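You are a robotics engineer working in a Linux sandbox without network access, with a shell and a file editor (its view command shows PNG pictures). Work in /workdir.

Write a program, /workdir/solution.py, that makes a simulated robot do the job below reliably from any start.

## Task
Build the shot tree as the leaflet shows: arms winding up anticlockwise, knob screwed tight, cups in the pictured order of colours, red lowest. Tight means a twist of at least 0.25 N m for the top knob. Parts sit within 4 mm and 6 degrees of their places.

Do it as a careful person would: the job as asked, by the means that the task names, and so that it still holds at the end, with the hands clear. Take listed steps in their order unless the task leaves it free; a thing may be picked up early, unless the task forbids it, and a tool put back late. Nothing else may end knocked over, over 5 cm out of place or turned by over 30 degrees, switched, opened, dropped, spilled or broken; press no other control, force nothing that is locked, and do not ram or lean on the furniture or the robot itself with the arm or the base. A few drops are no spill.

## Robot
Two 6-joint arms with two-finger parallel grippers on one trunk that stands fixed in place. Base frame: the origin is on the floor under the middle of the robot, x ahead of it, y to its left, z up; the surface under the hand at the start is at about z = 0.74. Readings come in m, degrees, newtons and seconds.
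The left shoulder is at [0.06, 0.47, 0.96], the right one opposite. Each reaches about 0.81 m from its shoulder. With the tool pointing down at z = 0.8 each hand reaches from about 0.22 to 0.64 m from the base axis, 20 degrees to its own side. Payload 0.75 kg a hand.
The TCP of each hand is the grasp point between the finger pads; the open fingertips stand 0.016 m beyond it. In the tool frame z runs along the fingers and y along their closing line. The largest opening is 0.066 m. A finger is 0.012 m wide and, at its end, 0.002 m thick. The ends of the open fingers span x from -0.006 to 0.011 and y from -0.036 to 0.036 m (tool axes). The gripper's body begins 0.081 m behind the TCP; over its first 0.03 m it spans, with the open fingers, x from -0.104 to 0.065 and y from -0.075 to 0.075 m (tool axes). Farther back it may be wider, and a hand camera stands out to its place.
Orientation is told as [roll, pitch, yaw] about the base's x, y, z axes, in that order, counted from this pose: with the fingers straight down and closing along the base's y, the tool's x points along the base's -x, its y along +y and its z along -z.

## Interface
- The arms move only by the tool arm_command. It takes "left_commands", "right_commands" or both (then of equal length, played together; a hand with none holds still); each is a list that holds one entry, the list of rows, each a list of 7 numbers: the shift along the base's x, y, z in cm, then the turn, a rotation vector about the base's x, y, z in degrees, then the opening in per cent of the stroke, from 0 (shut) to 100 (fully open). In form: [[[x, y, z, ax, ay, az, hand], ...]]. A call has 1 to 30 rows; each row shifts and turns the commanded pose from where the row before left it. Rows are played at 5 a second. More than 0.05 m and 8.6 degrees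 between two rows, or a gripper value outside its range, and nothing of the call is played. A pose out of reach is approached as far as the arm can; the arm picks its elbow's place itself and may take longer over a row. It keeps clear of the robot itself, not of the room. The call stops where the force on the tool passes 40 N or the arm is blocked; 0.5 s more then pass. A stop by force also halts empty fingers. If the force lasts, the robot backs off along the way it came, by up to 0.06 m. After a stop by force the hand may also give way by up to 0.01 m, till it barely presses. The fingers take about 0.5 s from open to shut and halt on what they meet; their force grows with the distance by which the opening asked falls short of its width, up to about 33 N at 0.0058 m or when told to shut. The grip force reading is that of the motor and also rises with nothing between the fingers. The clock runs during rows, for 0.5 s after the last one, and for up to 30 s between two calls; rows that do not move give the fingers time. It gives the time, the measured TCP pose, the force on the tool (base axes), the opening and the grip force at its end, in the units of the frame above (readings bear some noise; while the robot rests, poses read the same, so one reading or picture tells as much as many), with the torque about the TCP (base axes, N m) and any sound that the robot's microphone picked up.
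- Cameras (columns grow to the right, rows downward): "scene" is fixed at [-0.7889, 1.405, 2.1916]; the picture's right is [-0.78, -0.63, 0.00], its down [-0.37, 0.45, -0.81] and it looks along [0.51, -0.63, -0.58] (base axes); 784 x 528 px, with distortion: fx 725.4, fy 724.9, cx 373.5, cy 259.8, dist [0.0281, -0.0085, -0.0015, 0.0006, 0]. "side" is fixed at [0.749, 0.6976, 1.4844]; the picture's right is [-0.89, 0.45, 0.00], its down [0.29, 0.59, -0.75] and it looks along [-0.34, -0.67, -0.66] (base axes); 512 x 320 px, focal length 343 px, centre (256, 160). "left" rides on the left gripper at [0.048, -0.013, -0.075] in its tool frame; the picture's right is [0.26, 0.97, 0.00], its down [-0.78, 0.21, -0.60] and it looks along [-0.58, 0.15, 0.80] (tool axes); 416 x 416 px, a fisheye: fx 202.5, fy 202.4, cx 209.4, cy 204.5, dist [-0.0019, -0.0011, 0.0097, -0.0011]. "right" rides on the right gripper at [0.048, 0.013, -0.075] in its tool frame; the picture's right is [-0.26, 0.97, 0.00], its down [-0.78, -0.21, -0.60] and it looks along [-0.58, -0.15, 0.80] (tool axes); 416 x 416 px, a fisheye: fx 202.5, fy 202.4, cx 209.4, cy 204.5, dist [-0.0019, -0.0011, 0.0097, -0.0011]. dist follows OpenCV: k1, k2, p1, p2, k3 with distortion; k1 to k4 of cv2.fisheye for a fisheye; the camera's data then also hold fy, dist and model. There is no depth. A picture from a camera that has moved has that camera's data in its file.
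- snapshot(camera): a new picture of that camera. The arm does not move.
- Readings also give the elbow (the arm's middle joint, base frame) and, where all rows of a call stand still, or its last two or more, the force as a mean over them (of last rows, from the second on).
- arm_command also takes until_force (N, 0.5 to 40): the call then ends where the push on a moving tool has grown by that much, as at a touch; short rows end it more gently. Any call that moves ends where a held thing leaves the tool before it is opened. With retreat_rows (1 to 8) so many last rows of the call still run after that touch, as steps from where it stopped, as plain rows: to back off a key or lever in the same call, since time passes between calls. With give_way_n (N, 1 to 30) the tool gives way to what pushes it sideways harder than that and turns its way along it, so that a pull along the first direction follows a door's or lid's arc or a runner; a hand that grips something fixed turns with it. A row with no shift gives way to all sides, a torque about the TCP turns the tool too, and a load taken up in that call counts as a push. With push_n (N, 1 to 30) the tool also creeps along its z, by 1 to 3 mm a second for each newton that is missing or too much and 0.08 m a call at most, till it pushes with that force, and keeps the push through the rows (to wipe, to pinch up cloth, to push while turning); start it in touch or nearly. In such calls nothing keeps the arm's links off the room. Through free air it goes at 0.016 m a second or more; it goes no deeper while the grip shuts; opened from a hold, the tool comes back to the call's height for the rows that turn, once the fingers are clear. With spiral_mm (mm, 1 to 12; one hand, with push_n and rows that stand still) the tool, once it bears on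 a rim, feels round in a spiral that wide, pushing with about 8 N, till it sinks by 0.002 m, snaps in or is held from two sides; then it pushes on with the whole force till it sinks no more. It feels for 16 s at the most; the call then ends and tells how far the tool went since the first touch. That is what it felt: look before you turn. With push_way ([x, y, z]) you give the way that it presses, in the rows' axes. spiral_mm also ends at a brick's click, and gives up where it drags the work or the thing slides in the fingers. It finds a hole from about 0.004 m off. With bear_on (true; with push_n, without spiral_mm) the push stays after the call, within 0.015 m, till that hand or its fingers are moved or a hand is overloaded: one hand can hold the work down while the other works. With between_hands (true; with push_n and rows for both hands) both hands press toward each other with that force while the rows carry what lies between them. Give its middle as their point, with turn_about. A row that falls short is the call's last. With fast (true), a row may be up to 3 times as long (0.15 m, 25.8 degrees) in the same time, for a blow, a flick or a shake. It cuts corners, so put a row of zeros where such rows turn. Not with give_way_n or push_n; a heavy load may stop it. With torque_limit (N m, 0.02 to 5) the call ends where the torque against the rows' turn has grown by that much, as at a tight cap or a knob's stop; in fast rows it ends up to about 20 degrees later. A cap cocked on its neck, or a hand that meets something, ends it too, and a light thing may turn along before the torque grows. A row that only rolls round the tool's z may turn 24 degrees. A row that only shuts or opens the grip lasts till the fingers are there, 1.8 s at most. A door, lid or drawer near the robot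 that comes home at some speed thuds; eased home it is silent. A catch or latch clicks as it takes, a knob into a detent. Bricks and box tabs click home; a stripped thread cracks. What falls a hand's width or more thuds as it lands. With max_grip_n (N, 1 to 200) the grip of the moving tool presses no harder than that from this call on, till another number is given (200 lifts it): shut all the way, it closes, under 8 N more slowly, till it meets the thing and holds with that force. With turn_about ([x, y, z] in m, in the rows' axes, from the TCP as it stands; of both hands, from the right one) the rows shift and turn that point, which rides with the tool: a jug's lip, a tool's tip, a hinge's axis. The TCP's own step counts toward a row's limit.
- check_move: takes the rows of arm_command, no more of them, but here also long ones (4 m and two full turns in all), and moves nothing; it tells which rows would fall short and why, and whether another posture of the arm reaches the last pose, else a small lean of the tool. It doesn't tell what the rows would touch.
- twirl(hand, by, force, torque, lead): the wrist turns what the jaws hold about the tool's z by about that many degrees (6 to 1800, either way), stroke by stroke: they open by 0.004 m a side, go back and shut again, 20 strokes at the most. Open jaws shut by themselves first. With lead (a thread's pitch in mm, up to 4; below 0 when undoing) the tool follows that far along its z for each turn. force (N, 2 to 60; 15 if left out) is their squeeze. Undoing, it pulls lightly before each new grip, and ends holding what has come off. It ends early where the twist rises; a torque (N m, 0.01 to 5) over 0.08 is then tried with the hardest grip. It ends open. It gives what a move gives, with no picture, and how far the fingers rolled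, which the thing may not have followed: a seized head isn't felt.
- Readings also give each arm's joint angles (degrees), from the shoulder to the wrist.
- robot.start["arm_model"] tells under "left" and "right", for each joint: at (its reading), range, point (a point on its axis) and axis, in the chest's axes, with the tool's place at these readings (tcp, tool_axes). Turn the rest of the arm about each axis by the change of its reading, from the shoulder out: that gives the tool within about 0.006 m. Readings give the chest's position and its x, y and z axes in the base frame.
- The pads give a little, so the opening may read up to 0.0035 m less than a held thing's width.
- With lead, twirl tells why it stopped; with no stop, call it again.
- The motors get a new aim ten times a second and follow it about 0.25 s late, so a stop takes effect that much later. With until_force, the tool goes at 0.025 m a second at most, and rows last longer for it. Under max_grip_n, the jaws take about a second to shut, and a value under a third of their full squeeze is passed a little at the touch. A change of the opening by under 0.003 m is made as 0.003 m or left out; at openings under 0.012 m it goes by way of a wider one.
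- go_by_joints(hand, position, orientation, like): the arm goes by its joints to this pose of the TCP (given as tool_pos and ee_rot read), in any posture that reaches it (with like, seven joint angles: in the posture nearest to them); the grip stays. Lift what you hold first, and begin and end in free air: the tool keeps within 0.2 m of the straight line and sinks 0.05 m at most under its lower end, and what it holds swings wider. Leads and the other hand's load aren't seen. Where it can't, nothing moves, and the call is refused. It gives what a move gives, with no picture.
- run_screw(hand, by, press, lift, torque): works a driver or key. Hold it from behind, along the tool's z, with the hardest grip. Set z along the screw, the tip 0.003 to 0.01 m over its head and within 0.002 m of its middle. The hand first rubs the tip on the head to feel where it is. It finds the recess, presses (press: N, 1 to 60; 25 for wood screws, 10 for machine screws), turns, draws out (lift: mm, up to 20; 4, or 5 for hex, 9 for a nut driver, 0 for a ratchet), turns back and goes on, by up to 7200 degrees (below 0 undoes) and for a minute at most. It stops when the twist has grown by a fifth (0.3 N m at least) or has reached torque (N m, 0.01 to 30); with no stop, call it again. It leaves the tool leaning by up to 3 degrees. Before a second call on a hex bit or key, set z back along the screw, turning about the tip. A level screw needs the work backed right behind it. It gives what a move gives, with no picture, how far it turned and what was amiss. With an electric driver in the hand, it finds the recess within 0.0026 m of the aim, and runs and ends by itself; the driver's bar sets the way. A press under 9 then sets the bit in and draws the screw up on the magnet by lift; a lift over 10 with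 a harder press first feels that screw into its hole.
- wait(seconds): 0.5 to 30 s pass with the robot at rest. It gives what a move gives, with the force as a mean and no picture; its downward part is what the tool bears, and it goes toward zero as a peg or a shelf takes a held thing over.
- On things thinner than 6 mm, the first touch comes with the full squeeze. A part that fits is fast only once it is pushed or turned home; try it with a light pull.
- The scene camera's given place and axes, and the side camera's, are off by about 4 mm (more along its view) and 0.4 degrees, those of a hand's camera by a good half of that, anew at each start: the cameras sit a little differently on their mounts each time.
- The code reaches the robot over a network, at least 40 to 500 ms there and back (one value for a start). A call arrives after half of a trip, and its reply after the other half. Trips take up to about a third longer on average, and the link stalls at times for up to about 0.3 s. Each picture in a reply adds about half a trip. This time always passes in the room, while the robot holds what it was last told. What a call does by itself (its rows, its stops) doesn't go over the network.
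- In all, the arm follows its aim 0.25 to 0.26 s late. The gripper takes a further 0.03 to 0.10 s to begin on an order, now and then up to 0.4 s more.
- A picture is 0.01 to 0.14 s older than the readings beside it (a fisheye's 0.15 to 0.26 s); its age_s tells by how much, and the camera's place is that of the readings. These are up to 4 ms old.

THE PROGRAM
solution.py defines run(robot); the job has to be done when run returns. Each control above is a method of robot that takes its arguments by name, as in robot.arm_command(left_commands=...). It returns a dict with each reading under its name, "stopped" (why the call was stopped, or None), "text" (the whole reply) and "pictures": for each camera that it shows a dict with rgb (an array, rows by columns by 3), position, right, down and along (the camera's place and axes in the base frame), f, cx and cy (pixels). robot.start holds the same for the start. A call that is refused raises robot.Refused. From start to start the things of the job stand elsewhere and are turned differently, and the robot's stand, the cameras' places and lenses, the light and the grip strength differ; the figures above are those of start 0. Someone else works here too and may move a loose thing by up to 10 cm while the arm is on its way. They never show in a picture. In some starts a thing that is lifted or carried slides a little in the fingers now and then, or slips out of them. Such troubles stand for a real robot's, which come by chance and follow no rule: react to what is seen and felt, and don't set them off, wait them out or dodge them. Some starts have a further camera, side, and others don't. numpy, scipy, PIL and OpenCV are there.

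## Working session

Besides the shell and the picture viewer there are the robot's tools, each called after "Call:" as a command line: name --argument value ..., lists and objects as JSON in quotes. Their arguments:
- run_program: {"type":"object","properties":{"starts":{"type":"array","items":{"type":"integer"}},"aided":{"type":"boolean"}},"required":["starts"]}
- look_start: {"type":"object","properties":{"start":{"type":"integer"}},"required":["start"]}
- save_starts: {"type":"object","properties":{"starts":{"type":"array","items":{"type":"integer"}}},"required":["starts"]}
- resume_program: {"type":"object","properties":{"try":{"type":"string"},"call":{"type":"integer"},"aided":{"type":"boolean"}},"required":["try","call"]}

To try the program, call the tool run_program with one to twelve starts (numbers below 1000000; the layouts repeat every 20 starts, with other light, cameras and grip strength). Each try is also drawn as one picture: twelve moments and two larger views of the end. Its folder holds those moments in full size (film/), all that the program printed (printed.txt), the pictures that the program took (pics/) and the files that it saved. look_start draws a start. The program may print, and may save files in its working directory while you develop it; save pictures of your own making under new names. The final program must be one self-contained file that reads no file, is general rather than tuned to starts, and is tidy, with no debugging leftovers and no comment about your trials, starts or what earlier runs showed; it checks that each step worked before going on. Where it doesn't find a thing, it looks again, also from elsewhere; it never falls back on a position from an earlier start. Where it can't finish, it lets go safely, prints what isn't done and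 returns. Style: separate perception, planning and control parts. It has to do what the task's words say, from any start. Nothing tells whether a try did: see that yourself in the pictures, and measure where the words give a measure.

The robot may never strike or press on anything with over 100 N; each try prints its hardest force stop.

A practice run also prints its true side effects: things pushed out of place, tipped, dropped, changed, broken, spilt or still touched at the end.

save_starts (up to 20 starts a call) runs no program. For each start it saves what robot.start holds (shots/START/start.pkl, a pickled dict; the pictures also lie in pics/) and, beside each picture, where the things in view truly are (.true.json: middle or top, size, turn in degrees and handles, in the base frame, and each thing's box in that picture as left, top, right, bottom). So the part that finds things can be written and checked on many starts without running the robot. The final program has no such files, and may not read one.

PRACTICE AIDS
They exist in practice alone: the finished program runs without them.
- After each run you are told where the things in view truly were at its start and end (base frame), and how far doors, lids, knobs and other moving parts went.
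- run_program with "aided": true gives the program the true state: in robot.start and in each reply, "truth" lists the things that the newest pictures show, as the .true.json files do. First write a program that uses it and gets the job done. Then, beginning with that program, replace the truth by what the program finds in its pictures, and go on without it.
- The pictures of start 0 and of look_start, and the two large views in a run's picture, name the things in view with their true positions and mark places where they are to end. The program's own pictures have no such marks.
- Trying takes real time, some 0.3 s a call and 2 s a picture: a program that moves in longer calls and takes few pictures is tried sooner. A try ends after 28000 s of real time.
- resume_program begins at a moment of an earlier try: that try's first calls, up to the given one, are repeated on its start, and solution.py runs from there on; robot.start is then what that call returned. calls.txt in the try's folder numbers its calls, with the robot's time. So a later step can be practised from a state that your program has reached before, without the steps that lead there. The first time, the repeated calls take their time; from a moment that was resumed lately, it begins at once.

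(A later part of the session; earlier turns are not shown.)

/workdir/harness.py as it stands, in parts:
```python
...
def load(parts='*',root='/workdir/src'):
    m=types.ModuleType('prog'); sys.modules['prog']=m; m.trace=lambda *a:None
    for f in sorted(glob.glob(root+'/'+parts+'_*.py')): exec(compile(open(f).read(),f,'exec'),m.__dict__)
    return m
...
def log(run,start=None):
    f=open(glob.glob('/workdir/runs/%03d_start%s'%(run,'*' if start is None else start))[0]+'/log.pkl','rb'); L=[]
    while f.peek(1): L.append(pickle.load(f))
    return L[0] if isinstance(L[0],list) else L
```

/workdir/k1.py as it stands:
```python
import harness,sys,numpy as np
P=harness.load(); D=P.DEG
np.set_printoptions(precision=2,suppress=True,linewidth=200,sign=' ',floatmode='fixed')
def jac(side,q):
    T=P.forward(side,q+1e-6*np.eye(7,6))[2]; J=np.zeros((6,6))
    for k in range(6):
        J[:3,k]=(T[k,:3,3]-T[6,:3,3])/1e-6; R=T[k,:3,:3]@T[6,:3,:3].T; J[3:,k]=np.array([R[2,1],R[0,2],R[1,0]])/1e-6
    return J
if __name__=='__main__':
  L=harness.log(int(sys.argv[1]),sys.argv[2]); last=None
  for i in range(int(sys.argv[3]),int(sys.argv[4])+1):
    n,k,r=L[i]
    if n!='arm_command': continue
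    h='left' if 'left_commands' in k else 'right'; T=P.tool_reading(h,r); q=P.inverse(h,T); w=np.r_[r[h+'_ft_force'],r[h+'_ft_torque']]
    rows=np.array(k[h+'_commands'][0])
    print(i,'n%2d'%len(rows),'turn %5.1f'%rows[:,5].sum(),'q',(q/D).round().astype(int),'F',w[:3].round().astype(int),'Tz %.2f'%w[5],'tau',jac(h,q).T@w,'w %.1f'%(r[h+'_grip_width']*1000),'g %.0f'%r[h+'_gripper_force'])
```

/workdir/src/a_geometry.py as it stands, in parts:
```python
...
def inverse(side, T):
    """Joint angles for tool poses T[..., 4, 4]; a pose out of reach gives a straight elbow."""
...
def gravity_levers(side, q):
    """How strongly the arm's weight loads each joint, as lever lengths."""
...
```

```bash
cd /workdir; cat > k6.py <<'EOF'
import harness,pickle,numpy as np,sys
from k1 import jac,P,D
M=pickle.load(open('moves.pkl','rb')); L=harness.log(27,101)
for m in M[101]:
    if 262<m['i']<294:
        h=m['h']; lev=P.gravity_levers(h,m['q']); c=P.inverse(h,m['cmd']); tau=jac(h,m['q']).T@m['w']; j=np.array(L[m['i']][2][h+'_joint angles'])[[1,3,5]]
        print(m['i'],'q',(m['q']/D)[[1,2,4]],'read',j,'cmd-2',(c[-2]/D)[[1,2,4]],'cmd-q',((c[-1]-m['q']+P.JOINT_SAG*lev)/D)[[1,2,4]],'tau',tau[[1,2,4]])
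print([ (m['i'],m['h'],m['stopped'][:50]) for m in M[101] if m['stopped']][:3])
EOF
python k6.py; grep -B8 -A6 "arm was blocked" runs/027_start101/out.txt | cut -c1-200 | head -24
```

```text
263 q [ 43.10  39.25  77.77] read [ 43.20  39.10  77.90] cmd-2 [ 42.52  39.91  77.57] cmd-q [-0.32  1.50 -0.36] tau [ 0.25 -0.50 -0.72]
265 q [ 43.48  41.40  75.67] read [ 43.40  41.50  75.70] cmd-2 [ 42.75  43.20  74.70] cmd-q [-0.50  1.90 -0.62] tau [ 0.51 -0.13 -0.42]
267 q [ 43.45  40.62  76.27] read [ 43.50  40.50  76.40] cmd-2 [ 43.00  41.90  75.65] cmd-q [-0.18  2.10 -0.78] tau [ 1.45  2.04  1.47]
269 q [ 43.86  40.40  76.71] read [ 43.90  40.40  76.70] cmd-2 [ 43.26  42.55  75.54] cmd-q [-0.40  2.30 -1.11] tau [ 1.75  2.03  1.28]
271 q [ 43.88  40.29  76.56] read [ 43.90  40.30  76.60] cmd-2 [ 41.95  42.10  75.28] cmd-q [-0.33  2.21 -0.89] tau [-0.60 -1.01 -0.76]
273 q [ 43.36  42.02  74.95] read [ 43.30  42.10  74.90] cmd-2 [ 40.63  44.14  73.96] cmd-q [ 0.20  2.07 -0.59] tau [-2.07 -1.61 -0.66]
274 q [ 42.43  44.12  73.63] read [ 42.50  44.00  73.80] cmd-2 [ 41.24  47.06  71.01] cmd-q [-0.93  3.78 -2.78] tau [ 1.60  2.21  1.48]
276 q [ 42.75  43.11  74.40] read [ 42.80  43.00  74.50] cmd-2 [ 41.14  45.88  72.01] cmd-q [-1.35  3.62 -2.56] tau [-0.48 -0.81 -0.58]
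278 q [ 43.02  42.13  75.16] read [ 43.10  42.00  75.30] cmd-2 [ 41.20  45.03  72.86] cmd-q [-1.57  3.76 -2.47] tau [-0.11 -1.01 -1.02]
279 q [ 45.23  37.89  78.58] read [ 45.20  38.00  78.60] cmd-2 [ 43.94  40.24  77.17] cmd-q [-1.03  3.20 -1.59] tau [-0.05 -0.43 -0.43]
281 q [ 44.61  40.38  76.70] read [ 44.60  40.40  76.70] cmd-2 [ 41.13  41.69  76.18] cmd-q [-0.55  1.29 -0.12] tau [ 0.09 -1.23 -1.43]
283 q [ 44.74  37.72  78.86] read [ 44.80  37.60  78.90] cmd-2 [ 43.99  40.04  77.51] cmd-q [-0.48  3.13 -1.51] tau [ 1.77  2.31  1.66]
285 q [ 44.85  39.37  77.65] read [ 44.90  39.30  77.70] cmd-2 [ 44.29  40.78  76.89] cmd-q [-0.35  1.59 -0.44] tau [-0.14 -1.23 -1.30]
287 q [ 44.89  39.26  77.78] read [ 44.90  39.20  77.80] cmd-2 [ 44.43  39.59  77.76] cmd-q [-0.20  1.19 -0.19] tau [ 2.62  1.29 -0.07]
289 q [ 45.16  38.31  78.67] read [ 45.20  38.20  78.80] cmd-2 [ 44.64  39.01  78.20] cmd-q [-0.24  1.52 -0.63] tau [ 0.39  0.19  0.04]
291 q [ 45.46  37.64  78.68] read [ 45.50  37.60  78.70] cmd-2 [ 44.81  38.70  77.99] cmd-q [-0.39  1.94 -0.61] tau [-0.35 -0.74 -0.65]
293 q [ 45.04  39.66  77.08] read [ 45.00  39.70  77.10] cmd-2 [ 41.77  42.02  75.76] cmd-q [-0.33  2.31 -0.93] tau [-3.88 -2.83 -0.99]
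[(218, 'right', 'stopped in row 22 (right hand): the arm was blocke'), (508, 'right', 'stopped in row 3 (right hand): the torque grew by '), (630, 'right', 'stopped in row 5 (right hand): the torque grew by ')]
   look c212 tre:0.20/0.82/1 n 3
   path c213 r at [642.22 -99.26  18.88] err [-0.97  0.08 -1.49] [0.07 0.3  0.26] F [-2.2 -0.1 -0.8] T [-0.02 -0.11 -0.08] w 63.4
   look c214  n 2
   align [0.65 1.85 0.42]
   grip 0.0454 0.046
   path c216 r at [ 640.99 -101.01   68.39] err [-1.62 -1.65 -5.15] [-0.19  0.28 -0.33] F [ 2.6  0.7 -1.3] T [-0.01  0.02  0.03] w 45.4
c216 put down arm right [ 0.4  -0.44  0.  ]
   look c217 tre:0.20/0.80/2 arm*:0.49/1.00/0 n 3
c218 TROUBLE the right arm was stopped: stopped in row 22 (right hand): the arm was blocked; the commanded pose is now the measured one
Setback: the right arm was stopped: stopped in row 22 (right hand): the arm was blocked; the commanded pose is now the measured one
   path c219 r at [ 494.64 -527.46  175.54] err [4.72 2.15 2.6 ] [-0.13 -0.49  0.01] F [ 1.4  0.3 -1.7] T [-0.02  0.04  0.06] w 45.4
   look c220 arm*:0.50/0.97/0 tre:0.44/1.00/0 n 6
c220 put down arm right [ 0.55 -0.34  0.  ]
   look c221 arm*:0.51/0.95/0 tre:0.44/1.00/0 n 6
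   travel c222 r [-0.43 -0.34 -0.09  0.43  0.01 -0.03]
   look c223 arm*:0.49/0.75/0 n 3
```

```bash
cd /workdir; cat > k7.py <<'EOF'
import harness,pickle,numpy as np,sys
from k1 import jac,P,D
M=pickle.load(open('moves.pkl','rb')); L=harness.log(27,101)
for m in M[101]:
    if m['i']==218:
        h=m['h']; c=P.inverse(h,m['cmd'])
        for k,(a,T) in enumerate(zip(c,m['cmd'])): print(k,(a/D).round().astype(int),(T[:3,3]*1000).round().astype(int))
        print(L[218][2]['text'][:700])
for s in M: print(s,[(m['i'],m['stopped'][15:70]) for m in M[s] if m['stopped'] and 'torque' not in m['stopped'] and 'held' not in m['stopped']])
EOF
python k7.py
```

```text
0 [ 25  58  52  50  40 -70] [642 -97 101]
1 [ 23  56  54  51  40 -71] [ 646 -108  114]
2 [ 22  55  55  51  40 -73] [ 650 -121  118]
3 [ 20  53  57  53  40 -75] [ 655 -140  123]
4 [ 18  51  60  54  40 -78] [ 661 -168  130]
5 [ 14  48  64  56  41 -83] [ 667 -203  139]
6 [ 10  45  69  59  41 -88] [ 670 -244  150]
7 [  6  41  73  62  41 -93] [ 669 -288  161]
8 [  2  38  78  64  42 -98] [ 665 -331  172]
9 [  -2   34   83   67   42 -103] [ 658 -370  181]
10 [  -6   32   87   69   42 -107] [ 649 -401  188]
11 [  -8   30   90   71   42 -111] [ 641 -425  194]
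12 [ -10   28   92   72   42 -113] [ 634 -441  197]
13 [ -11   27   93   73   42 -114] [ 629 -452  200]
14 [ -12   26   94   73   42 -116] [ 626 -460  202]
15 [ -13   26   96   73   43 -116] [ 618 -467  197]
16 [ -15   25   98   72   43 -117] [ 606 -478  192]
17 [ -17   23  102   72   44 -119] [ 587 -493  183]
18 [ -21   21  107   71   46 -122] [ 557 -512  172]
19 [ -25   18  113   70   47 -125] [ 520 -530  160]
20 [ -29   15  120   69   49 -128] [ 478 -542  148]
21 [ -33   13  126   68   51 -131] [ 439 -548  139]
22 [ -37   11  132   67   52 -133] [ 407 -548  132]
23 [ -39    9  135   67   53 -135] [ 385 -546  129]
24 [ -41    8  138   66   53 -136] [ 371 -544  126]
25 [ -42    7  139   66   54 -137] [ 362 -542  125]
26 [ -42   11  139   68   52 -139] [ 361 -542  107]
27 [ -42   15  139   71   51 -144] [ 361 -542   86]
28 [ -42   17  140   72   50 -147] [ 360 -541   76]
29 [ -42   17  140   72   50 -147] [ 360 -541   76]
30 [ -41   17  139   72   50 -147] [ 363 -543   82]
time_s: 433.1
left_tool_pos: [0.2924, 0.47, 1.1064]
left_ee_rot: [-0.1, -10.0, 0.2]
left_ft_force: [2.0, 0.4, 2.4]
left_ft_torque: [-0.02, 0.1, 0.02]
left_grip_width: 0.0524
left_gripper_force: 0.1
left_joint angles: [0.0, -29.8, 0.0, 109.6, 0.0, 90.2, 0.2]
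left_elbow: [-0.037, 0.4701, 1.2501]
right_tool_pos: [0.4835, -0.5317, 0.8722]
right_ee_rot: [-7.3, -47.3, 52.3]
right_ft_force: [-2.6, 1.4, -1.3]
right_ft_torque: [0.02, 0.02, 0.07]
right_grip_width: 0.0454
right_gripper_force: 20.6
right_joint angles: [-27.1, 18.1, 0.0, 119.1, 68.9, 47.9, -127.7]
right_elbow: [0.193, -0.538, 1.227]
right joints allow a turn about the tool's z of: [300.0, -40.0]
the right forearm leant on something, up t
101 [(218, '22 (right hand): the arm was blocked; the commanded pos')]
102 []
103 []
105 []
109 []
111 []
115 []
117 []
```

```bash
cd /workdir; wc -l src/*.py; ls; cat src/a_geometry.py
```

```text
  305 src/a_geometry.py
  656 src/b_perception.py
  319 src/c_planning.py
   84 src/d_control.py
  243 src/e_handling.py
  393 src/f_job.py
 2000 total
__pycache__
an5.py
an6.py
dev2.py
dev_main.py
devlog.py
e1.py
e2.py
e3.py
f0.txt
f1.py
f1.txt
f2.py
f3.py
f4.py
f5.py
f6.py
fa.pkl
fake.py
fb.pkl
geom.pkl
harness.py
k1.py
k2.py
k3.py
k4.py
k5.py
k6.py
k7.py
kin.py
lay.py
mont.py
moves.pkl
old
opt_survey.py
ov
ov.py
pics
plot.py
pnp.py
r1.py
r2.py
r3.py
replay.py
runs
shots
show.py
solution.py
src
start0
sub.py
t2.py
t3.py
t4.py
v
vis.py
z.py
"""Builds the shot tree: eight arms up the post, the knob screwed tight, eight cups on the dishes.

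Perception calibrates both robot arms against the things on the table and keeps a map of these things.
Planning picks grasps, places to hand things over and free paths on that map.
Control turns joint paths into rows for the robot. The job strings the steps together and checks each.
Lengths are in metres, angles in radians, poses 4 x 4 matrices; z = 0 is the table top.
"""
import itertools
from collections import Counter, namedtuple
from functools import partial

import cv2
import numpy as np
from scipy.optimize import least_squares, linear_sum_assignment
from scipy.sparse.csgraph import dijkstra
from scipy.spatial import ConvexHull
from scipy.spatial.transform import Rotation

MM = 1e-3
DEG = np.pi / 180
UP = np.array([0.0, 0.0, 1.0])
SIDES = {"right": -1, "left": 1}
COLOUR_ORDER = ["red", "orange", "yellow", "green", "teal", "blue", "purple", "pink"]


class Trouble(Exception):
    """A step did not work."""


# ======================================================================================================
# Geometry
# ======================================================================================================

def rot(axis, angle):
    """Rotation matrices about a coordinate axis (0, 1 or 2) for one angle or an array of them."""
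    angle = np.asarray(angle, float)
    i, j = (axis + 1) % 3, (axis + 2) % 3
    R = np.zeros(angle.shape + (3, 3))
    R[..., axis, axis] = 1
    R[..., i, i] = R[..., j, j] = np.cos(angle)
    R[..., j, i] = np.sin(angle)
    R[..., i, j] = -np.sin(angle)
    return R


def pose(R=np.eye(3), p=(0, 0, 0)):
    R, p = np.asarray(R, float), np.asarray(p, float)
    T = np.zeros(np.broadcast_shapes(R.shape[:-2], p.shape[:-1]) + (4, 4))
    T[..., :3, :3], T[..., :3, 3], T[..., 3, 3] = R, p, 1
    return T


def flat_pose(x, y, yaw=0.0, z=0.0):
    return pose(rot(2, yaw), (x, y, z))


def raised(T, height):
    """The pose moved up by a height, or by each of an array of heights."""
    return pose(p=np.multiply.outer(height, UP)) @ T


def invert(T):
    return np.linalg.inv(T)


def moved(T, points):
    return points @ np.swapaxes(T[..., :3, :3], -1, -2) + T[..., None, :3, 3]


def from_twist(x):
    return pose(cv2.Rodrigues(np.array(x[3:], float))[0], x[:3])


def to_twist(T):
    return np.r_[T[:3, 3], Rotation.from_matrix(T[:3, :3]).as_rotvec()]


def adjoint(T):
    """Carries a small twist from the frame T into the frame that T is given in."""
    A = np.zeros((6, 6))
    A[:3, :3] = A[3:, 3:] = T[:3, :3]
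    A[:3, 3:] = np.cross(T[:3, 3], T[:3, :3].T).T
    return A


def unit(v):
    return v / (np.linalg.norm(v, axis=-1, keepdims=True) + 1e-12)


def wrap(angle, period=2 * np.pi):
    return (angle + period / 2) % period - period / 2


def yaw_of(T):
    return np.arctan2(T[1, 0], T[0, 0])


def tilt_of(T):
    return np.arccos(np.clip(T[2, 2], -1, 1))


def between(A, B, shares):
    """Poses on the straight way from A to B."""
    turn = Rotation.from_matrix(B[:3, :3] @ A[:3, :3].T).as_rotvec()
    return pose(Rotation.from_rotvec(np.outer(shares, turn)).as_matrix() @ A[:3, :3],
                A[:3, 3] + np.outer(shares, B[:3, 3] - A[:3, 3]))


def apart(A, B):
    """Distance and angle between two poses."""
    twist = to_twist(invert(A) @ B)
    return np.linalg.norm(twist[:3]), np.linalg.norm(twist[3:])


def eased(rows):
    """Shares of a way, one a row, that start and end slowly."""
    t = np.arange(1, rows + 1) / rows
    return t - np.sin(2 * np.pi * t) / (3 * np.pi)


def spread(shift, turn):
    """Covariance of a twist; shift in mm and turn in degrees, each one number or three."""
    return np.diag(np.r_[np.ones(3) * shift * MM, np.ones(3) * turn * DEG] ** 2)


# ======================================================================================================
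# The robot's build
# ======================================================================================================

TABLE_HEIGHT = 0.74
SHOULDER = {side: np.array([0.06, 0.47 * sign, 0.96 - TABLE_HEIGHT]) for side, sign in SIDES.items()}
UPPER_ARM, ELBOW_KINK = np.hypot(0.3, 0.05955), np.arctan2(0.05955, 0.3)
FOREARM, WRIST_TO_TCP = 0.3, 0.1997
JOINT_MIN = np.array([-110, -95, 25, -150, 12, -171]) * DEG
JOINT_MAX = np.array([110, 68, 168, 150, 122, 171]) * DEG
FINGERS_DOWN = np.diag([-1.0, 1.0, -1.0])
FLANGE_TO_TOOL = rot(1, np.pi / 2)
TRUNK_EDGE = np.array([0.182, 0.135])  # x and z of the upper front edge that the robot keeps its hands off
STROKE = 0.066
PINCH = np.array([0.004, 0.0, 0.012])  # where the fingertips touch a thing, in the tool frame


def forward(side, q):
    """Elbow, wrist and tool pose for joint angles q[..., 6]."""
    swing = rot(2, q[..., 0])
    elbow = SHOULDER[side] + UPPER_ARM * (swing @ rot(1, q[..., 1] + ELBOW_KINK))[..., 2]
    forearm = swing @ rot(1, q[..., 1] + q[..., 2] - np.pi / 2)
    wrist = elbow + FOREARM * forearm[..., 0]
    flange = forearm @ rot(0, q[..., 3]) @ rot(1, q[..., 4]) @ rot(0, q[..., 5])
    return elbow, wrist, pose(flange @ FLANGE_TO_TOOL, wrist + WRIST_TO_TCP * flange[..., 0])


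def inverse(side, T):
    """Joint angles for tool poses T[..., 4, 4]; a pose out of reach gives a straight elbow."""
    wrist = T[..., :3, 3] - WRIST_TO_TCP * T[..., :3, 2] - SHOULDER[side]
    out, height = np.hypot(wrist[..., 0], wrist[..., 1]), wrist[..., 2]
    span = np.hypot(out, height)
    bend = np.arccos(np.clip((UPPER_ARM ** 2 + span ** 2 - FOREARM ** 2) / (2 * UPPER_ARM * span), -1, 1))
    lean = np.arctan2(out, height) - bend
    dip = np.arctan2(UPPER_ARM * np.cos(lean) - height, out - UPPER_ARM * np.sin(lean))
    swing = np.arctan2(wrist[..., 1], wrist[..., 0])
    M = np.swapaxes(rot(2, swing) @ rot(1, dip), -1, -2) @ T[..., :3, :3] @ FLANGE_TO_TOOL.T
    return np.stack([swing, lean - ELBOW_KINK, dip + np.pi / 2 - lean + ELBOW_KINK,
                     np.arctan2(M[..., 1, 0], -M[..., 2, 0]), np.arccos(np.clip(M[..., 0, 0], -1, 1)),
                     np.arctan2(M[..., 0, 1], M[..., 0, 2])], -1)


def within_limits(q):
    return ((q >= JOINT_MIN) & (q <= JOINT_MAX)).all(-1)


def gravity_levers(side, q):
    """How strongly the arm's weight loads each joint, as lever lengths."""
    elbow, wrist, tool = forward(side, q)
    out = rot(2, q[..., 0])[..., 0]
    forearm = unit(wrist - elbow)
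    hand = 0.05 * tool[..., :3, 2]
    at_elbow = wrist - elbow + hand
    at_shoulder = at_elbow + 1.5 * (elbow - SHOULDER[side])
    pitch_axis = unit(np.cross(forearm, hand))
    zero = np.zeros(q.shape[:-1])
    return np.stack([zero, (at_shoulder * out).sum(-1), (at_elbow * out).sum(-1),
                     -np.cross(forearm, hand)[..., 2], -np.cross(pitch_axis, hand)[..., 2], zero], -1)


def leaning(azimuth, tilt, camera_on_top):
    """Tool orientation whose fingers lean by tilt toward an azimuth and close along a level line."""
    return rot(2, azimuth) @ rot(1, -np.asarray(tilt)) @ FINGERS_DOWN @ rot(2, np.pi * np.asarray(camera_on_top))


def pinching(point, R):
    """Tool pose with orientation R that has its fingertips at a point."""
    return pose(R, point - R @ PINCH)


# Balls (x, y, z, radius; mm) that cover a finger, with y counted outward from its pad, and the rest of a hand.
FINGER_BALLS = MM * np.array([
    (4, 2, 11, 5), (3, 4, -1, 8), (2, 7, -16, 11), (-7, 10, -33, 11), (11, 10, -33, 11),
    (-11, 16, -54, 15), (15, 16, -54, 15), (0, 20, -72, 18)])
BODY_BALLS = MM * np.array(
    [(x, y, -97, 19) for x in (-12, 12) for y in (-60, -30, 0, 30, 60)]
    + [(0, y, -127, 28) for y in (-45, 0, 45)] + [(0, 0, -160, 38), (0, 0, -200, 40)]
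    + [(-88, -8, -113, 26), (-88, 8, -113, 26), (-50, 0, -112, 20), (47, -12, -90, 19), (47, 12, -90, 19)])
# Convex pieces of a finger (mm) as the hand's own camera sees it.
FINGER_OUTLINE = [MM * np.array(piece) for piece in (
    [(x, y, 16) for x in (-2, 9.5) for y in (0, 2)] + [(x, y, -46) for x in (-21, 24) for y in (2.5, 24)],
    [(x, y, z) for x, z in ((-25, -46), (26, -44), (29, -55), (26, -72), (-25, -72)) for y in (5, 30)])]


def hand_balls(opening):
    finger = FINGER_BALLS + (0, opening / 2, 0, 0)
    return np.vstack([finger, finger * (1, -1, 1, 1), BODY_BALLS])


# ======================================================================================================
# The parts' shapes
# ======================================================================================================

BASE_RADIUS, BASE_HEIGHT, FIRST_SEAT = 0.078, 0.012, 0.0335
POST_FLAT, POST_SHOULDER, POST_TOP, STUD_TOP = 0.012, 0.1945, 0.2005, 0.214
RING_FLAT, BORE_FLAT, RING_HEIGHT = 0.018, 0.01235, 0.021
ARM_LENGTH, DISH_RADIUS, DISH_HEIGHT, DISH_FLOOR = 0.098, 0.023, 0.014, 0.004
CUP_FOOT, CUP_RIM, CUP_HEIGHT = 0.017, 0.0225, 0.056
KNOB_RADIUS, KNURL_HEIGHT, KNOB_HEIGHT, THREAD_PITCH = 0.018, 0.013, 0.0365, 0.00125
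FACET, CROWN = np.pi / 4, ARM_LENGTH + DISH_RADIUS

# layers: groups of convex pieces, later groups in front; hole: the two mouths of a bore;
# creases: sharp edges (both ends and both faces' normals);
# drums: upright cylinders (x, bottom, top, radius, bore) that fill the part.
Shape = namedtuple("Shape", "name layers hole creases drums centre")


def circle(radius, z, x=0.0, corners=32, phase=0.0):
    a = (np.arange(corners) + phase) * 2 * np.pi / corners
    return np.c_[x + radius * np.cos(a), radius * np.sin(a), np.full(corners, z)]


def octagon(flat, z):
    return circle(flat / np.cos(FACET / 2), z, corners=8, phase=0.5)


def lathe(*profile, x=0.0, corners=32):
    return np.vstack([circle(radius, z, x, corners) for radius, z in profile])


def creases_of(piece):
    hull = ConvexHull(piece)
    normals = hull.equations[:, :3]
    return np.array([(*piece[np.delete(hull.simplices[face], k)], normals[face], normals[other])
                     for face, others in enumerate(hull.neighbors) for k, other in enumerate(others)
                     if face < other and normals[face] @ normals[other] < 0.95])


RING = np.vstack([octagon(RING_FLAT, 0), octagon(RING_FLAT, RING_HEIGHT)])
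BORE = (octagon(BORE_FLAT, 0), octagon(BORE_FLAT, RING_HEIGHT))
POST = np.vstack([octagon(POST_FLAT, FIRST_SEAT), octagon(POST_FLAT, POST_SHOULDER), octagon(0.009, POST_TOP)])
NO_CREASES = np.zeros((0, 4, 3))
ARM = Shape(
    "arm",
    [[RING, np.array(list(itertools.product((RING_FLAT, ARM_LENGTH - 0.022), (-0.005, 0.005), (0, 0.008)))),
      lathe((DISH_RADIUS, 0), (DISH_RADIUS, DISH_HEIGHT), x=ARM_LENGTH)]],
    BORE,
    np.array([c for c in creases_of(RING) if c[:2, 2].min() > 0]
             + [(a, b, UP, unit(-(a + b) * (1, 1, 0))) for a, b in zip(BORE[1], np.roll(BORE[1], 1, 0))]),
    np.array([(0, 0, RING_HEIGHT, 0.019, 0.0128), (ARM_LENGTH, 0, DISH_HEIGHT, DISH_RADIUS, 0)]
             + [(x, 0, 0.008, 0.006, 0) for x in (0.025, 0.036, 0.047, 0.058, 0.069)]),
    np.array([0.05, 0, 0.008]))
CUP = Shape(
    "cup", [[lathe((CUP_FOOT, 0), (CUP_RIM, CUP_HEIGHT))]], (), NO_CREASES,
    np.array([(0, 0, 0.02, 0.019, 0), (0, 0.02, 0.04, 0.021, 0), (0, 0.04, CUP_HEIGHT, CUP_RIM, 0)]),
    np.array([0, 0, 0.03]))
KNOB = Shape(
    "knob",
    [[lathe((KNOB_RADIUS, 0), (KNOB_RADIUS, KNURL_HEIGHT)),
      lathe((0.0073, KNURL_HEIGHT), (0.0122, 0.0287), (0.00785, KNOB_HEIGHT))]], (), NO_CREASES,
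    np.array([(0, 0, KNURL_HEIGHT, KNOB_RADIUS, 0), (0, KNURL_HEIGHT, KNOB_HEIGHT, 0.0122, 0)]),
    np.array([0, 0, 0.013]))
TREE = Shape(
    "tree",
    [[lathe((BASE_RADIUS, 0), (BASE_RADIUS, BASE_HEIGHT), corners=64)],
     [POST, lathe((0.004, POST_TOP), (0.004, STUD_TOP), corners=16)]], (),
    np.array([c for c in creases_of(POST) if c[:2, 2].max() > FIRST_SEAT]),
    np.array([(0, 0, BASE_HEIGHT, BASE_RADIUS, 0), (0, 0, FIRST_SEAT, 0.019, 0), (0, 0, POST_TOP, 0.0125, 0),
              (0, 0, STUD_TOP, 0.004, 0)]),
    np.array([0, 0, 0.006]))
IN_DISH = flat_pose(ARM_LENGTH, 0, 0, DISH_FLOOR)


def seat(level):
    """Pose of the arm on that level (0 is the lowest) in the frame of the base."""
    return flat_pose(0, 0, level * FACET, FIRST_SEAT + level * RING_HEIGHT)


def balls_of(shape):
    """Balls (x, y, z, radius) that roughly cover a part."""
    x, bottom, top, radius, _ = shape.drums.T
    half = np.minimum(radius, (top - bottom) / 2 + 0.002)
    balls = []
    for k in range(len(x)):
        inner = radius[k] - half[k]
        centres = circle(inner, (bottom[k] + top[k]) / 2, x[k], 6 if inner > 0.002 else 1)
        balls.append(np.c_[centres, np.full(len(centres), half[k])])
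    return np.vstack(balls)
```

```bash
cd /workdir; cat src/c_planning.py
```

```text
# ======================================================================================================
# Planning
# ======================================================================================================

LIFT = 0.055  # straight way up from a grasp and down to a place
CLOSE_MARGIN, TRAVEL_MARGIN = 0.003, 0.025
EASY = 3.5  # the highest cost of a move that is made without looking for a way round
PARK = np.array([0, -30, 110, 0, 90, 0]) * DEG
# Postures of the right arm that see the whole table from above and tell all joint offsets apart.
SURVEY = DEG * np.array([
    (11, 43, 36, 54, 102, 143), (2, 36, 52, 57, 116, 25), (-15, -18, 129, 60, 74, -3), (15, 7, 81, 12, 93, -145),
    (72, 40, 45, -48, 76, -162), (51, -13, 129, -92, 33, -117), (58, 32, 54, -36, 92, -65),
    (56, 36, 49, -54, 117, -27)])

Grasp = np.dtype([("tool", float, (4, 4)), ("width", float), ("cost", float)])  # tool in the part's frame
# Poses of which a part is to reach one, the straight way down to it, and the turns that it is given there.
Goal = namedtuple("Goal", "poses lift turns", defaults=(LIFT, (0,)))
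Move = namedtuple("Move", "cost side grasp pose")
NO_MOVE = Move(np.inf, None, None, None)


def mirrored(side, q):
    """A posture of the right arm, for either arm."""
    return q * (1 if side == "right" else np.array([-1, 1, 1, -1, 1, -1]))


def grasps_at(point, width, azimuths, tilts, best_tilt, cost_below=None, cost_on_top=None):
    """Grasps round a point, angles in degrees, with the camera below and on top if given a cost for it."""
    cameras = [(on_top, cost) for on_top, cost in enumerate((cost_below, cost_on_top)) if cost is not None]
    return np.array([(pinching(np.array(point), leaning(azimuth * DEG, tilt * DEG, on_top)), width,
                      cost + ((tilt - best_tilt) / 25) ** 2)
                     for azimuth in azimuths for tilt in tilts for on_top, cost in cameras], Grasp)


def opening_for(width):
    return np.minimum(width + 0.017, STROKE)


ALL_ROUND = range(0, 360, 15)
RING_FLATS = (0, 45, -45, 135, -135, 180)
ROUND_DISH = [azimuth for azimuth in ALL_ROUND if abs(wrap(azimuth, 180)) <= 60]
THREADING_GRASPS = grasps_at((0, 0, 0.011), 2 * RING_FLAT, RING_FLATS, range(10, 45, 4), 28, cost_on_top=0)
TILTS = (5, 15, 25, 33, 40, 47, 54, 60)
GRASPS = {
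    "arm": np.r_[grasps_at((0, 0, 0.011), 2 * RING_FLAT, RING_FLATS, TILTS, 20, 0, 0.3),
                 grasps_at((0, 0, 0.0165), 2 * RING_FLAT, (90, -90), TILTS, 20, 1.2, 1.5),
                 grasps_at((ARM_LENGTH, 0, 0.0095), 2 * DISH_RADIUS, ROUND_DISH, TILTS, 20, 0.7, 1)],
    "cup": grasps_at((0, 0, 0.038), 0.043, ALL_ROUND, range(0, 61, 10), 25, 0, 1.5),
    "knob": grasps_at((0, 0, 0.009), 2 * KNOB_RADIUS, ALL_ROUND, TILTS, 15, 0, 1.5)}
SCREWING_GRASPS = grasps_at((0, 0, 0.009), 2 * KNOB_RADIUS, ALL_ROUND, range(8, 41, 4), 15, 0)
STRAIGHTENING_GRASPS = grasps_at((ARM_LENGTH, 0, 0.008), 2 * DISH_RADIUS,
                                 [a for a in ROUND_DISH if abs(wrap(a, 180)) <= 45], TILTS, 20, 0, 0.5)


def all_round(T):
    """The pose turned about its own upright axis in even steps."""
    return T @ pose(rot(2, np.array(ALL_ROUND) * DEG))


def clockwise(angle):
    return 0, -angle / 2, -angle


def strain(q):
    """A cost for postures near the joints' limits or near a singular one."""
    room = np.minimum(q - JOINT_MIN, JOINT_MAX - q) / DEG
    return (ramp(room, np.array([8, 8, 20, 15, 20, 8]), 0) ** 2).sum(-1) * 1.5


class Extent:
    """The part of the table that the parts were found on. The leaflet leans back somewhere beyond it."""

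    def __init__(self):
        self.y = np.linspace(-0.7, 0.7, 71)
        self.far, self.near = np.full(len(self.y), 0.62), 0.3

    def include(self, body):
        balls = balls_of(body.shape)
        x, y, _ = moved(body.local, balls[:, :3]).T
        aside = np.maximum(np.abs(self.y[:, None] - y) - 0.1, 0)
        self.far = np.maximum(self.far, (x + balls[:, 3] + 0.035 - aside).max(1))
        self.near = min(self.near, (x - balls[:, 3]).min())


class Room:
    """What one robot arm has to keep clear of, as the map has it now."""

    def __init__(self, planner, side, drums):
        self.world, self.extent, self.shunned = planner.world, planner.extent, planner.shunned[side]
        self.side, self.drums = side, drums

    def gaps(self, q, opening, load=None):
        """Least gaps to all else and to the table for postures q[n, 6]; load: balls in the tool's frame."""
        elbow, wrist, as_read = forward(self.side, q)
        hand = hand_balls(opening)
        balls = hand if load is None else np.vstack([hand, load])
        points = np.concatenate([moved(self.world.tool(self.side, q), balls[:, :3]),
                                 np.stack([elbow, (elbow + wrist) / 2], 1)], 1)
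        radii = np.r_[balls[:, 3], 0.04, 0.04]
        x, y, z = np.moveaxis(points, 2, 0)
        leaflet = np.interp(y, self.extent.y, self.extent.far) + 0.5 * z - x
        parked_arm = np.maximum(0.36 + SIDES[self.side] * y, x - 0.42)
        gaps = np.minimum.reduce([self.drums.distance(points), leaflet, parked_arm, 0.72 - np.abs(y)]) - radii
        trunk = (moved(as_read, balls[:, :3])[..., ::2] - TRUNK_EDGE).max(2) - balls[:, 3]
        return np.minimum(gaps.min(1), trunk.min(1)), (z - radii).min(1)

    def clearance(self, q, opening, load=None):
        return np.minimum(*self.gaps(q, opening, load))

    def rate(self, tools, opening, lift=LIFT):
        """Costs of coming straight down to tool poses[n]; infinite where the hand cannot."""
        q = self.world.readings(self.side, raised(tools, np.linspace(0, lift, 4)[:, None]))
        good = within_limits(q).all(0) & (np.abs(np.diff(q, axis=0)).max((0, 2)) < 20 * DEG)
        gap = np.where(good, np.inf, 0)
        for level in q:
            left = np.flatnonzero(gap > CLOSE_MARGIN)
            for some in np.array_split(left, len(left) // 300 + 1):
                to_things, to_table = self.gaps(level[some], opening)
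                gap[some] = np.minimum.reduce([gap[some], to_things, np.where(to_table > 0.002, np.inf, 0)])
        costs = strain(q).max(0) + 3 * ramp(gap, 0.016, CLOSE_MARGIN) ** 2
        for T in self.shunned:
            near = np.linalg.norm(tools[:, :3, 3] - T[:3, 3], axis=1) < 0.09
            costs += 1.5 * near * ((tools[:, :3, :3] * T[:3, :3]).sum((1, 2)) > 1 + 2 * np.cos(20 * DEG))
        return np.where(gap > CLOSE_MARGIN, costs, np.inf)

    def rate_grasps(self, grasps, goal):
        """Costs [grasp, pose] of holding a part at each of a goal's poses."""
        costs = np.zeros((len(grasps), len(goal.poses)))
        for width, turn in itertools.product(np.unique(grasps["width"]), goal.turns):
            alike = grasps["width"] == width
            tools = (goal.poses @ flat_pose(0, 0, turn) @ grasps["tool"][alike, None]).reshape(-1, 4, 4)
            _, distinct, back = np.unique(tools.round(4).reshape(-1, 16) + 0.0, True, True, axis=0)
            rated = self.rate(tools[distinct], opening_for(width), goal.lift)
            costs[alike] = np.maximum(costs[alike], rated[back].reshape(-1, len(goal.poses)))
        return costs

    def route(self, start, goal, opening, load=None):
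        """Waypoints of a free way in joint space: a roadmap whose edges are checked only when wanted."""
        ends = np.array([start, goal])
        tools = self.world.tool(self.side, ends)
        over = self.world.readings(self.side, raised(tools, np.array([0.04, 0.09, 0.16, 0.25])[:, None]))
        back = self.world.readings(self.side, tools @ raised(np.eye(4), -np.array([0.06, 0.14])[:, None]))
        near = np.vstack([*over, *back])
        random = np.random.default_rng(0)
        scattered = start + random.uniform(0, 1, (120, 1)) * (goal - start)
        scattered += random.normal((0, -15, 0, 0, 0, 0), (10, 15, 15, 15, 15, 15), (120, 6)) * DEG
        nodes = np.vstack([near, scattered, mirrored(self.side, np.vstack([SURVEY, PARK]))])
        nodes = nodes[within_limits(nodes)]
        end_gaps = np.minimum(self.clearance(ends, opening, load), TRAVEL_MARGIN) - 0.002

        def free(q):
            to_ends = np.linalg.norm(self.world.tool(self.side, q)[:, None, :3, 3] - tools[:, :3, 3], axis=2)
            return self.clearance(q, opening, load) > np.minimum((end_gaps + 0.15 * to_ends).min(1), TRAVEL_MARGIN)

        nodes = np.vstack([ends, nodes[free(nodes)]])
        steps = np.abs(nodes[:, None] - nodes) * (1, 1, 0.8, 0.5, 0.5, 0.35)
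        lengths, checked = np.linalg.norm(steps, axis=2) + 0.15, set()
        for _ in range(400):
            distances, previous = dijkstra(lengths, indices=1, return_predecessors=True)
            if np.isinf(distances[0]):
                break
            path = [0]
            while path[-1] != 1:
                path.append(previous[path[-1]])
            for i, j in sorted(set(zip(path, path[1:])) - checked):
                if not free(np.linspace(nodes[i], nodes[j], int(steps[i, j].sum() / (1.2 * DEG)) + 3)).all():
                    lengths[i, j] = lengths[j, i] = np.inf
                    break
                checked.add((i, j))
            else:
                return nodes[path[1:]]
        raise Trouble("no free way for the " + self.side + " arm")


class Planner:
    """Chooses hands, grasps, places to put things down and places to look from."""

    def __init__(self, world):
        self.world, self.extent = world, Extent()
        self.shunned = {side: [] for side in SIDES}  # tool poses at which something went wrong

    def room(self, side, without=(), extra=()):
        return Room(self, side, Drums([*self.world.placed(without), *extra]))

    def finished_tree(self):
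        """The shapes and poses that the tree will be made of."""
        T = self.world.bodies[0].local
        return [(TREE, T)] + [(shape, T @ seat(level) @ offset)
                              for level in range(8) for shape, offset in ((ARM, np.eye(4)), (CUP, IN_DISH))]

    def access(self, body, without=(), extra=()):
        """The easiest way to take hold of a part, were some others gone and some extra shapes there."""
        grasps, T, best = GRASPS[body.shape.name], self.world.pose(body), NO_MOVE
        for side in SIDES:
            costs = grasps["cost"] + self.room(side, [body, *without], extra).rate_grasps(grasps, Goal(T[None]))[:, 0]
            if costs.min() < best.cost:
                best = Move(costs.min(), side, grasps[costs.argmin()], T)
        return best

    def shut_in(self, body):
        """Whether the finished tree would leave the hands no easy way to a part."""
        return self.access(body, self.world.bodies, self.finished_tree()).cost > EASY

    def blockers(self, body):
        """The loose parts that keep the hands from a part."""
        loose = [other for other in self.world.loose() if other is not body]
        cost, side, grasp, T = self.access(body, loose)
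        if side is None or self.access(body).cost < cost + EASY:
            return []
        return [other for other in loose if Room(self, side, Drums([(other.shape, other.local)])).rate_grasps(
            grasp[None], Goal(T[None]))[0, 0] > cost + 0.5]

    def holds(self, body, side, grasps, goal=None):
        """The grasps that work at a goal, or where the part is, with that cost added, and the best pose of each."""
        goal = goal or Goal(self.world.pose(body)[None])
        costs = self.room(side, [body]).rate_grasps(grasps, goal)
        good = np.isfinite(costs.min(1))
        usable = grasps[good]
        usable["cost"] += costs.min(1)[good]
        return usable, goal.poses[costs.argmin(1)[good]]

    def direct(self, body, grasps, goal, fetch=True):
        """The best way for one hand to hold a part at a goal, and to fetch it from where it is."""
        best = NO_MOVE
        for side in SIDES:
            usable, poses = self.holds(body, side, self.holds(body, side, grasps)[0] if fetch else grasps, goal)
            if len(usable) and usable["cost"].min() < best.cost:
                k = usable["cost"].argmin()
                best = Move(usable["cost"][k], side, usable[k], poses[k])
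        return best

    def free_spots(self, body, rest=np.eye(4)):
        """Poses on the table, grouped by place, at which a part stands clear of all else and of the tree's reach."""
        balls, drums = balls_of(body.shape), self.world.drums([body])
        post = self.world.bodies[0].local[:2, 3]
        centred = flat_pose(*-moved(rest, body.shape.centre[None])[0, :2]) @ rest
        for x, y in itertools.product(np.arange(0.28, 0.6, 0.035), np.arange(-0.49, 0.5, 0.035)):
            poses = all_round(flat_pose(x, y)) @ centred
            points = moved(poses, balls[:, :3])
            gaps = np.minimum.reduce([drums.distance(points) - 0.02, points[..., 0] - self.extent.near,
                                      0.63 - points[..., 0], np.linalg.norm(points[..., :2] - post, axis=2) - CROWN - 0.012])
            good = (gaps - balls[:, 3]).min(1) > 0
            if good.any():
                yield poses[good]

    def relay(self, body, grasps, goal):
        """The best first leg of taking a part to a goal by way of a stop on the table, or else of two stops."""
        all_grasps = GRASPS[body.shape.name]
        first = {side: self.holds(body, side, all_grasps)[0] for side in SIDES}
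        second = {side: self.holds(body, side, grasps, goal)[0] for side in SIDES}
        leg = self.stopover(body, first, second)
        if leg.side is None:
            leg = self.stopover(body, first, {side: all_grasps for side in SIDES if len(second[side])})
            leg = leg._replace(cost=leg.cost + EASY)
        return leg

    def stopover(self, body, first, second):
        """The best move with one of the first grasps to a spot at which one of the second can take the part."""
        first, second = ({side: g[np.argsort(g["cost"])[:most]] for side, g in legs.items() if len(g)}
                         for legs, most in ((first, 30), (second, 100)))
        if not first or not second:
            return NO_MOVE
        rooms = {side: self.room(side, [body], self.finished_tree()) for side in SIDES}
        shoulders = np.array([SHOULDER[min(legs, key=lambda s: legs[s]["cost"][0])] for legs in (first, second)])
        spots = sorted(self.free_spots(body), key=lambda poses: (np.linalg.norm(
            moved(poses[0], body.shape.centre[None]) - shoulders, axis=1) ** 4).sum())
        best, workable = NO_MOVE, 0
        for poses in spots:
            onward = np.min([(rooms[side].rate_grasps(g, Goal(poses)) + g["cost"][:, None]).min(0)
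                             for side, g in second.items()], 0)
            poses, onward = poses[np.isfinite(onward)], onward[np.isfinite(onward)]
            for side, g in first.items() if len(poses) else ():
                costs = rooms[side].rate_grasps(g, Goal(poses)) + g["cost"][:, None] + onward
                k, n = np.unravel_index(costs.argmin(), costs.shape)
                workable += np.isfinite(costs[k, n])
                if costs[k, n] < best.cost:
                    best = Move(costs[k, n], side, g[k], poses[n])
            if workable >= 8:
                break
        return best

    def way_down(self, body, side, grasp):
        """The nearest free spot at which a hand can put down what it holds, or None."""
        here = self.world.pose(body)[:3, 3]
        for rest in resting_poses(body.shape)[:2]:
            for poses in sorted(self.free_spots(body, rest), key=lambda p: np.linalg.norm(p[0, :3, 3] - here)):
                usable, best = self.holds(body, side, grasp[None], Goal(poses))
                if len(usable) and usable["cost"][0] < grasp["cost"] + 2:
                    return best[0]
        return None

    def tree_turn(self, tree, cups):
        """Which facet of the post to give the lowest arm so that the cups are easiest to set."""
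        def cost(T):
            placed, total = [(TREE, T)] + [(ARM, T @ seat(level)) for level in range(8)], 0
            for level, cup in enumerate(cups):
                goal = T @ seat(level) @ IN_DISH
                nearer = "left" if cup.local[1, 3] > 0 else "right"
                grasps = GRASPS["cup"][::2]
                costs = {side: Room(self, side, Drums(placed)).rate_grasps(grasps, Goal(goal[None]))[:, 0]
                         for side in SIDES}
                total += min((costs[side] + grasps["cost"]).min(initial=20) + (side != nearer) for side in SIDES)
                placed.append((CUP, goal))
            return total

        return min(np.arange(8) * FACET, key=lambda turn: cost(tree.local @ flat_pose(0, 0, turn)))

    def viewpoints(self, side, point, distance, steepness):
        """Free postures from which the camera sees a point, with their azimuths, the easiest first."""
        azimuth, tilt = DEG * np.array(list(itertools.product(ALL_ROUND, (0, 15, 30)))).T
        R = leaning(azimuth, tilt + np.pi / 2 - steepness - 45 * DEG, False)
        eyes = point - distance * (rot(2, azimuth) @ rot(1, steepness))[..., 0]
        q = self.world.readings(side, pose(R, eyes - R @ self.world.mounts[side][:3, 3]))
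        good = np.flatnonzero(within_limits(q))
        good = good[self.room(side).clearance(q[good], STROKE) > TRAVEL_MARGIN]
        good = good[np.argsort(strain(q[good]) + 0.5 * tilt[good])]
        return q[good], azimuth[good]
```

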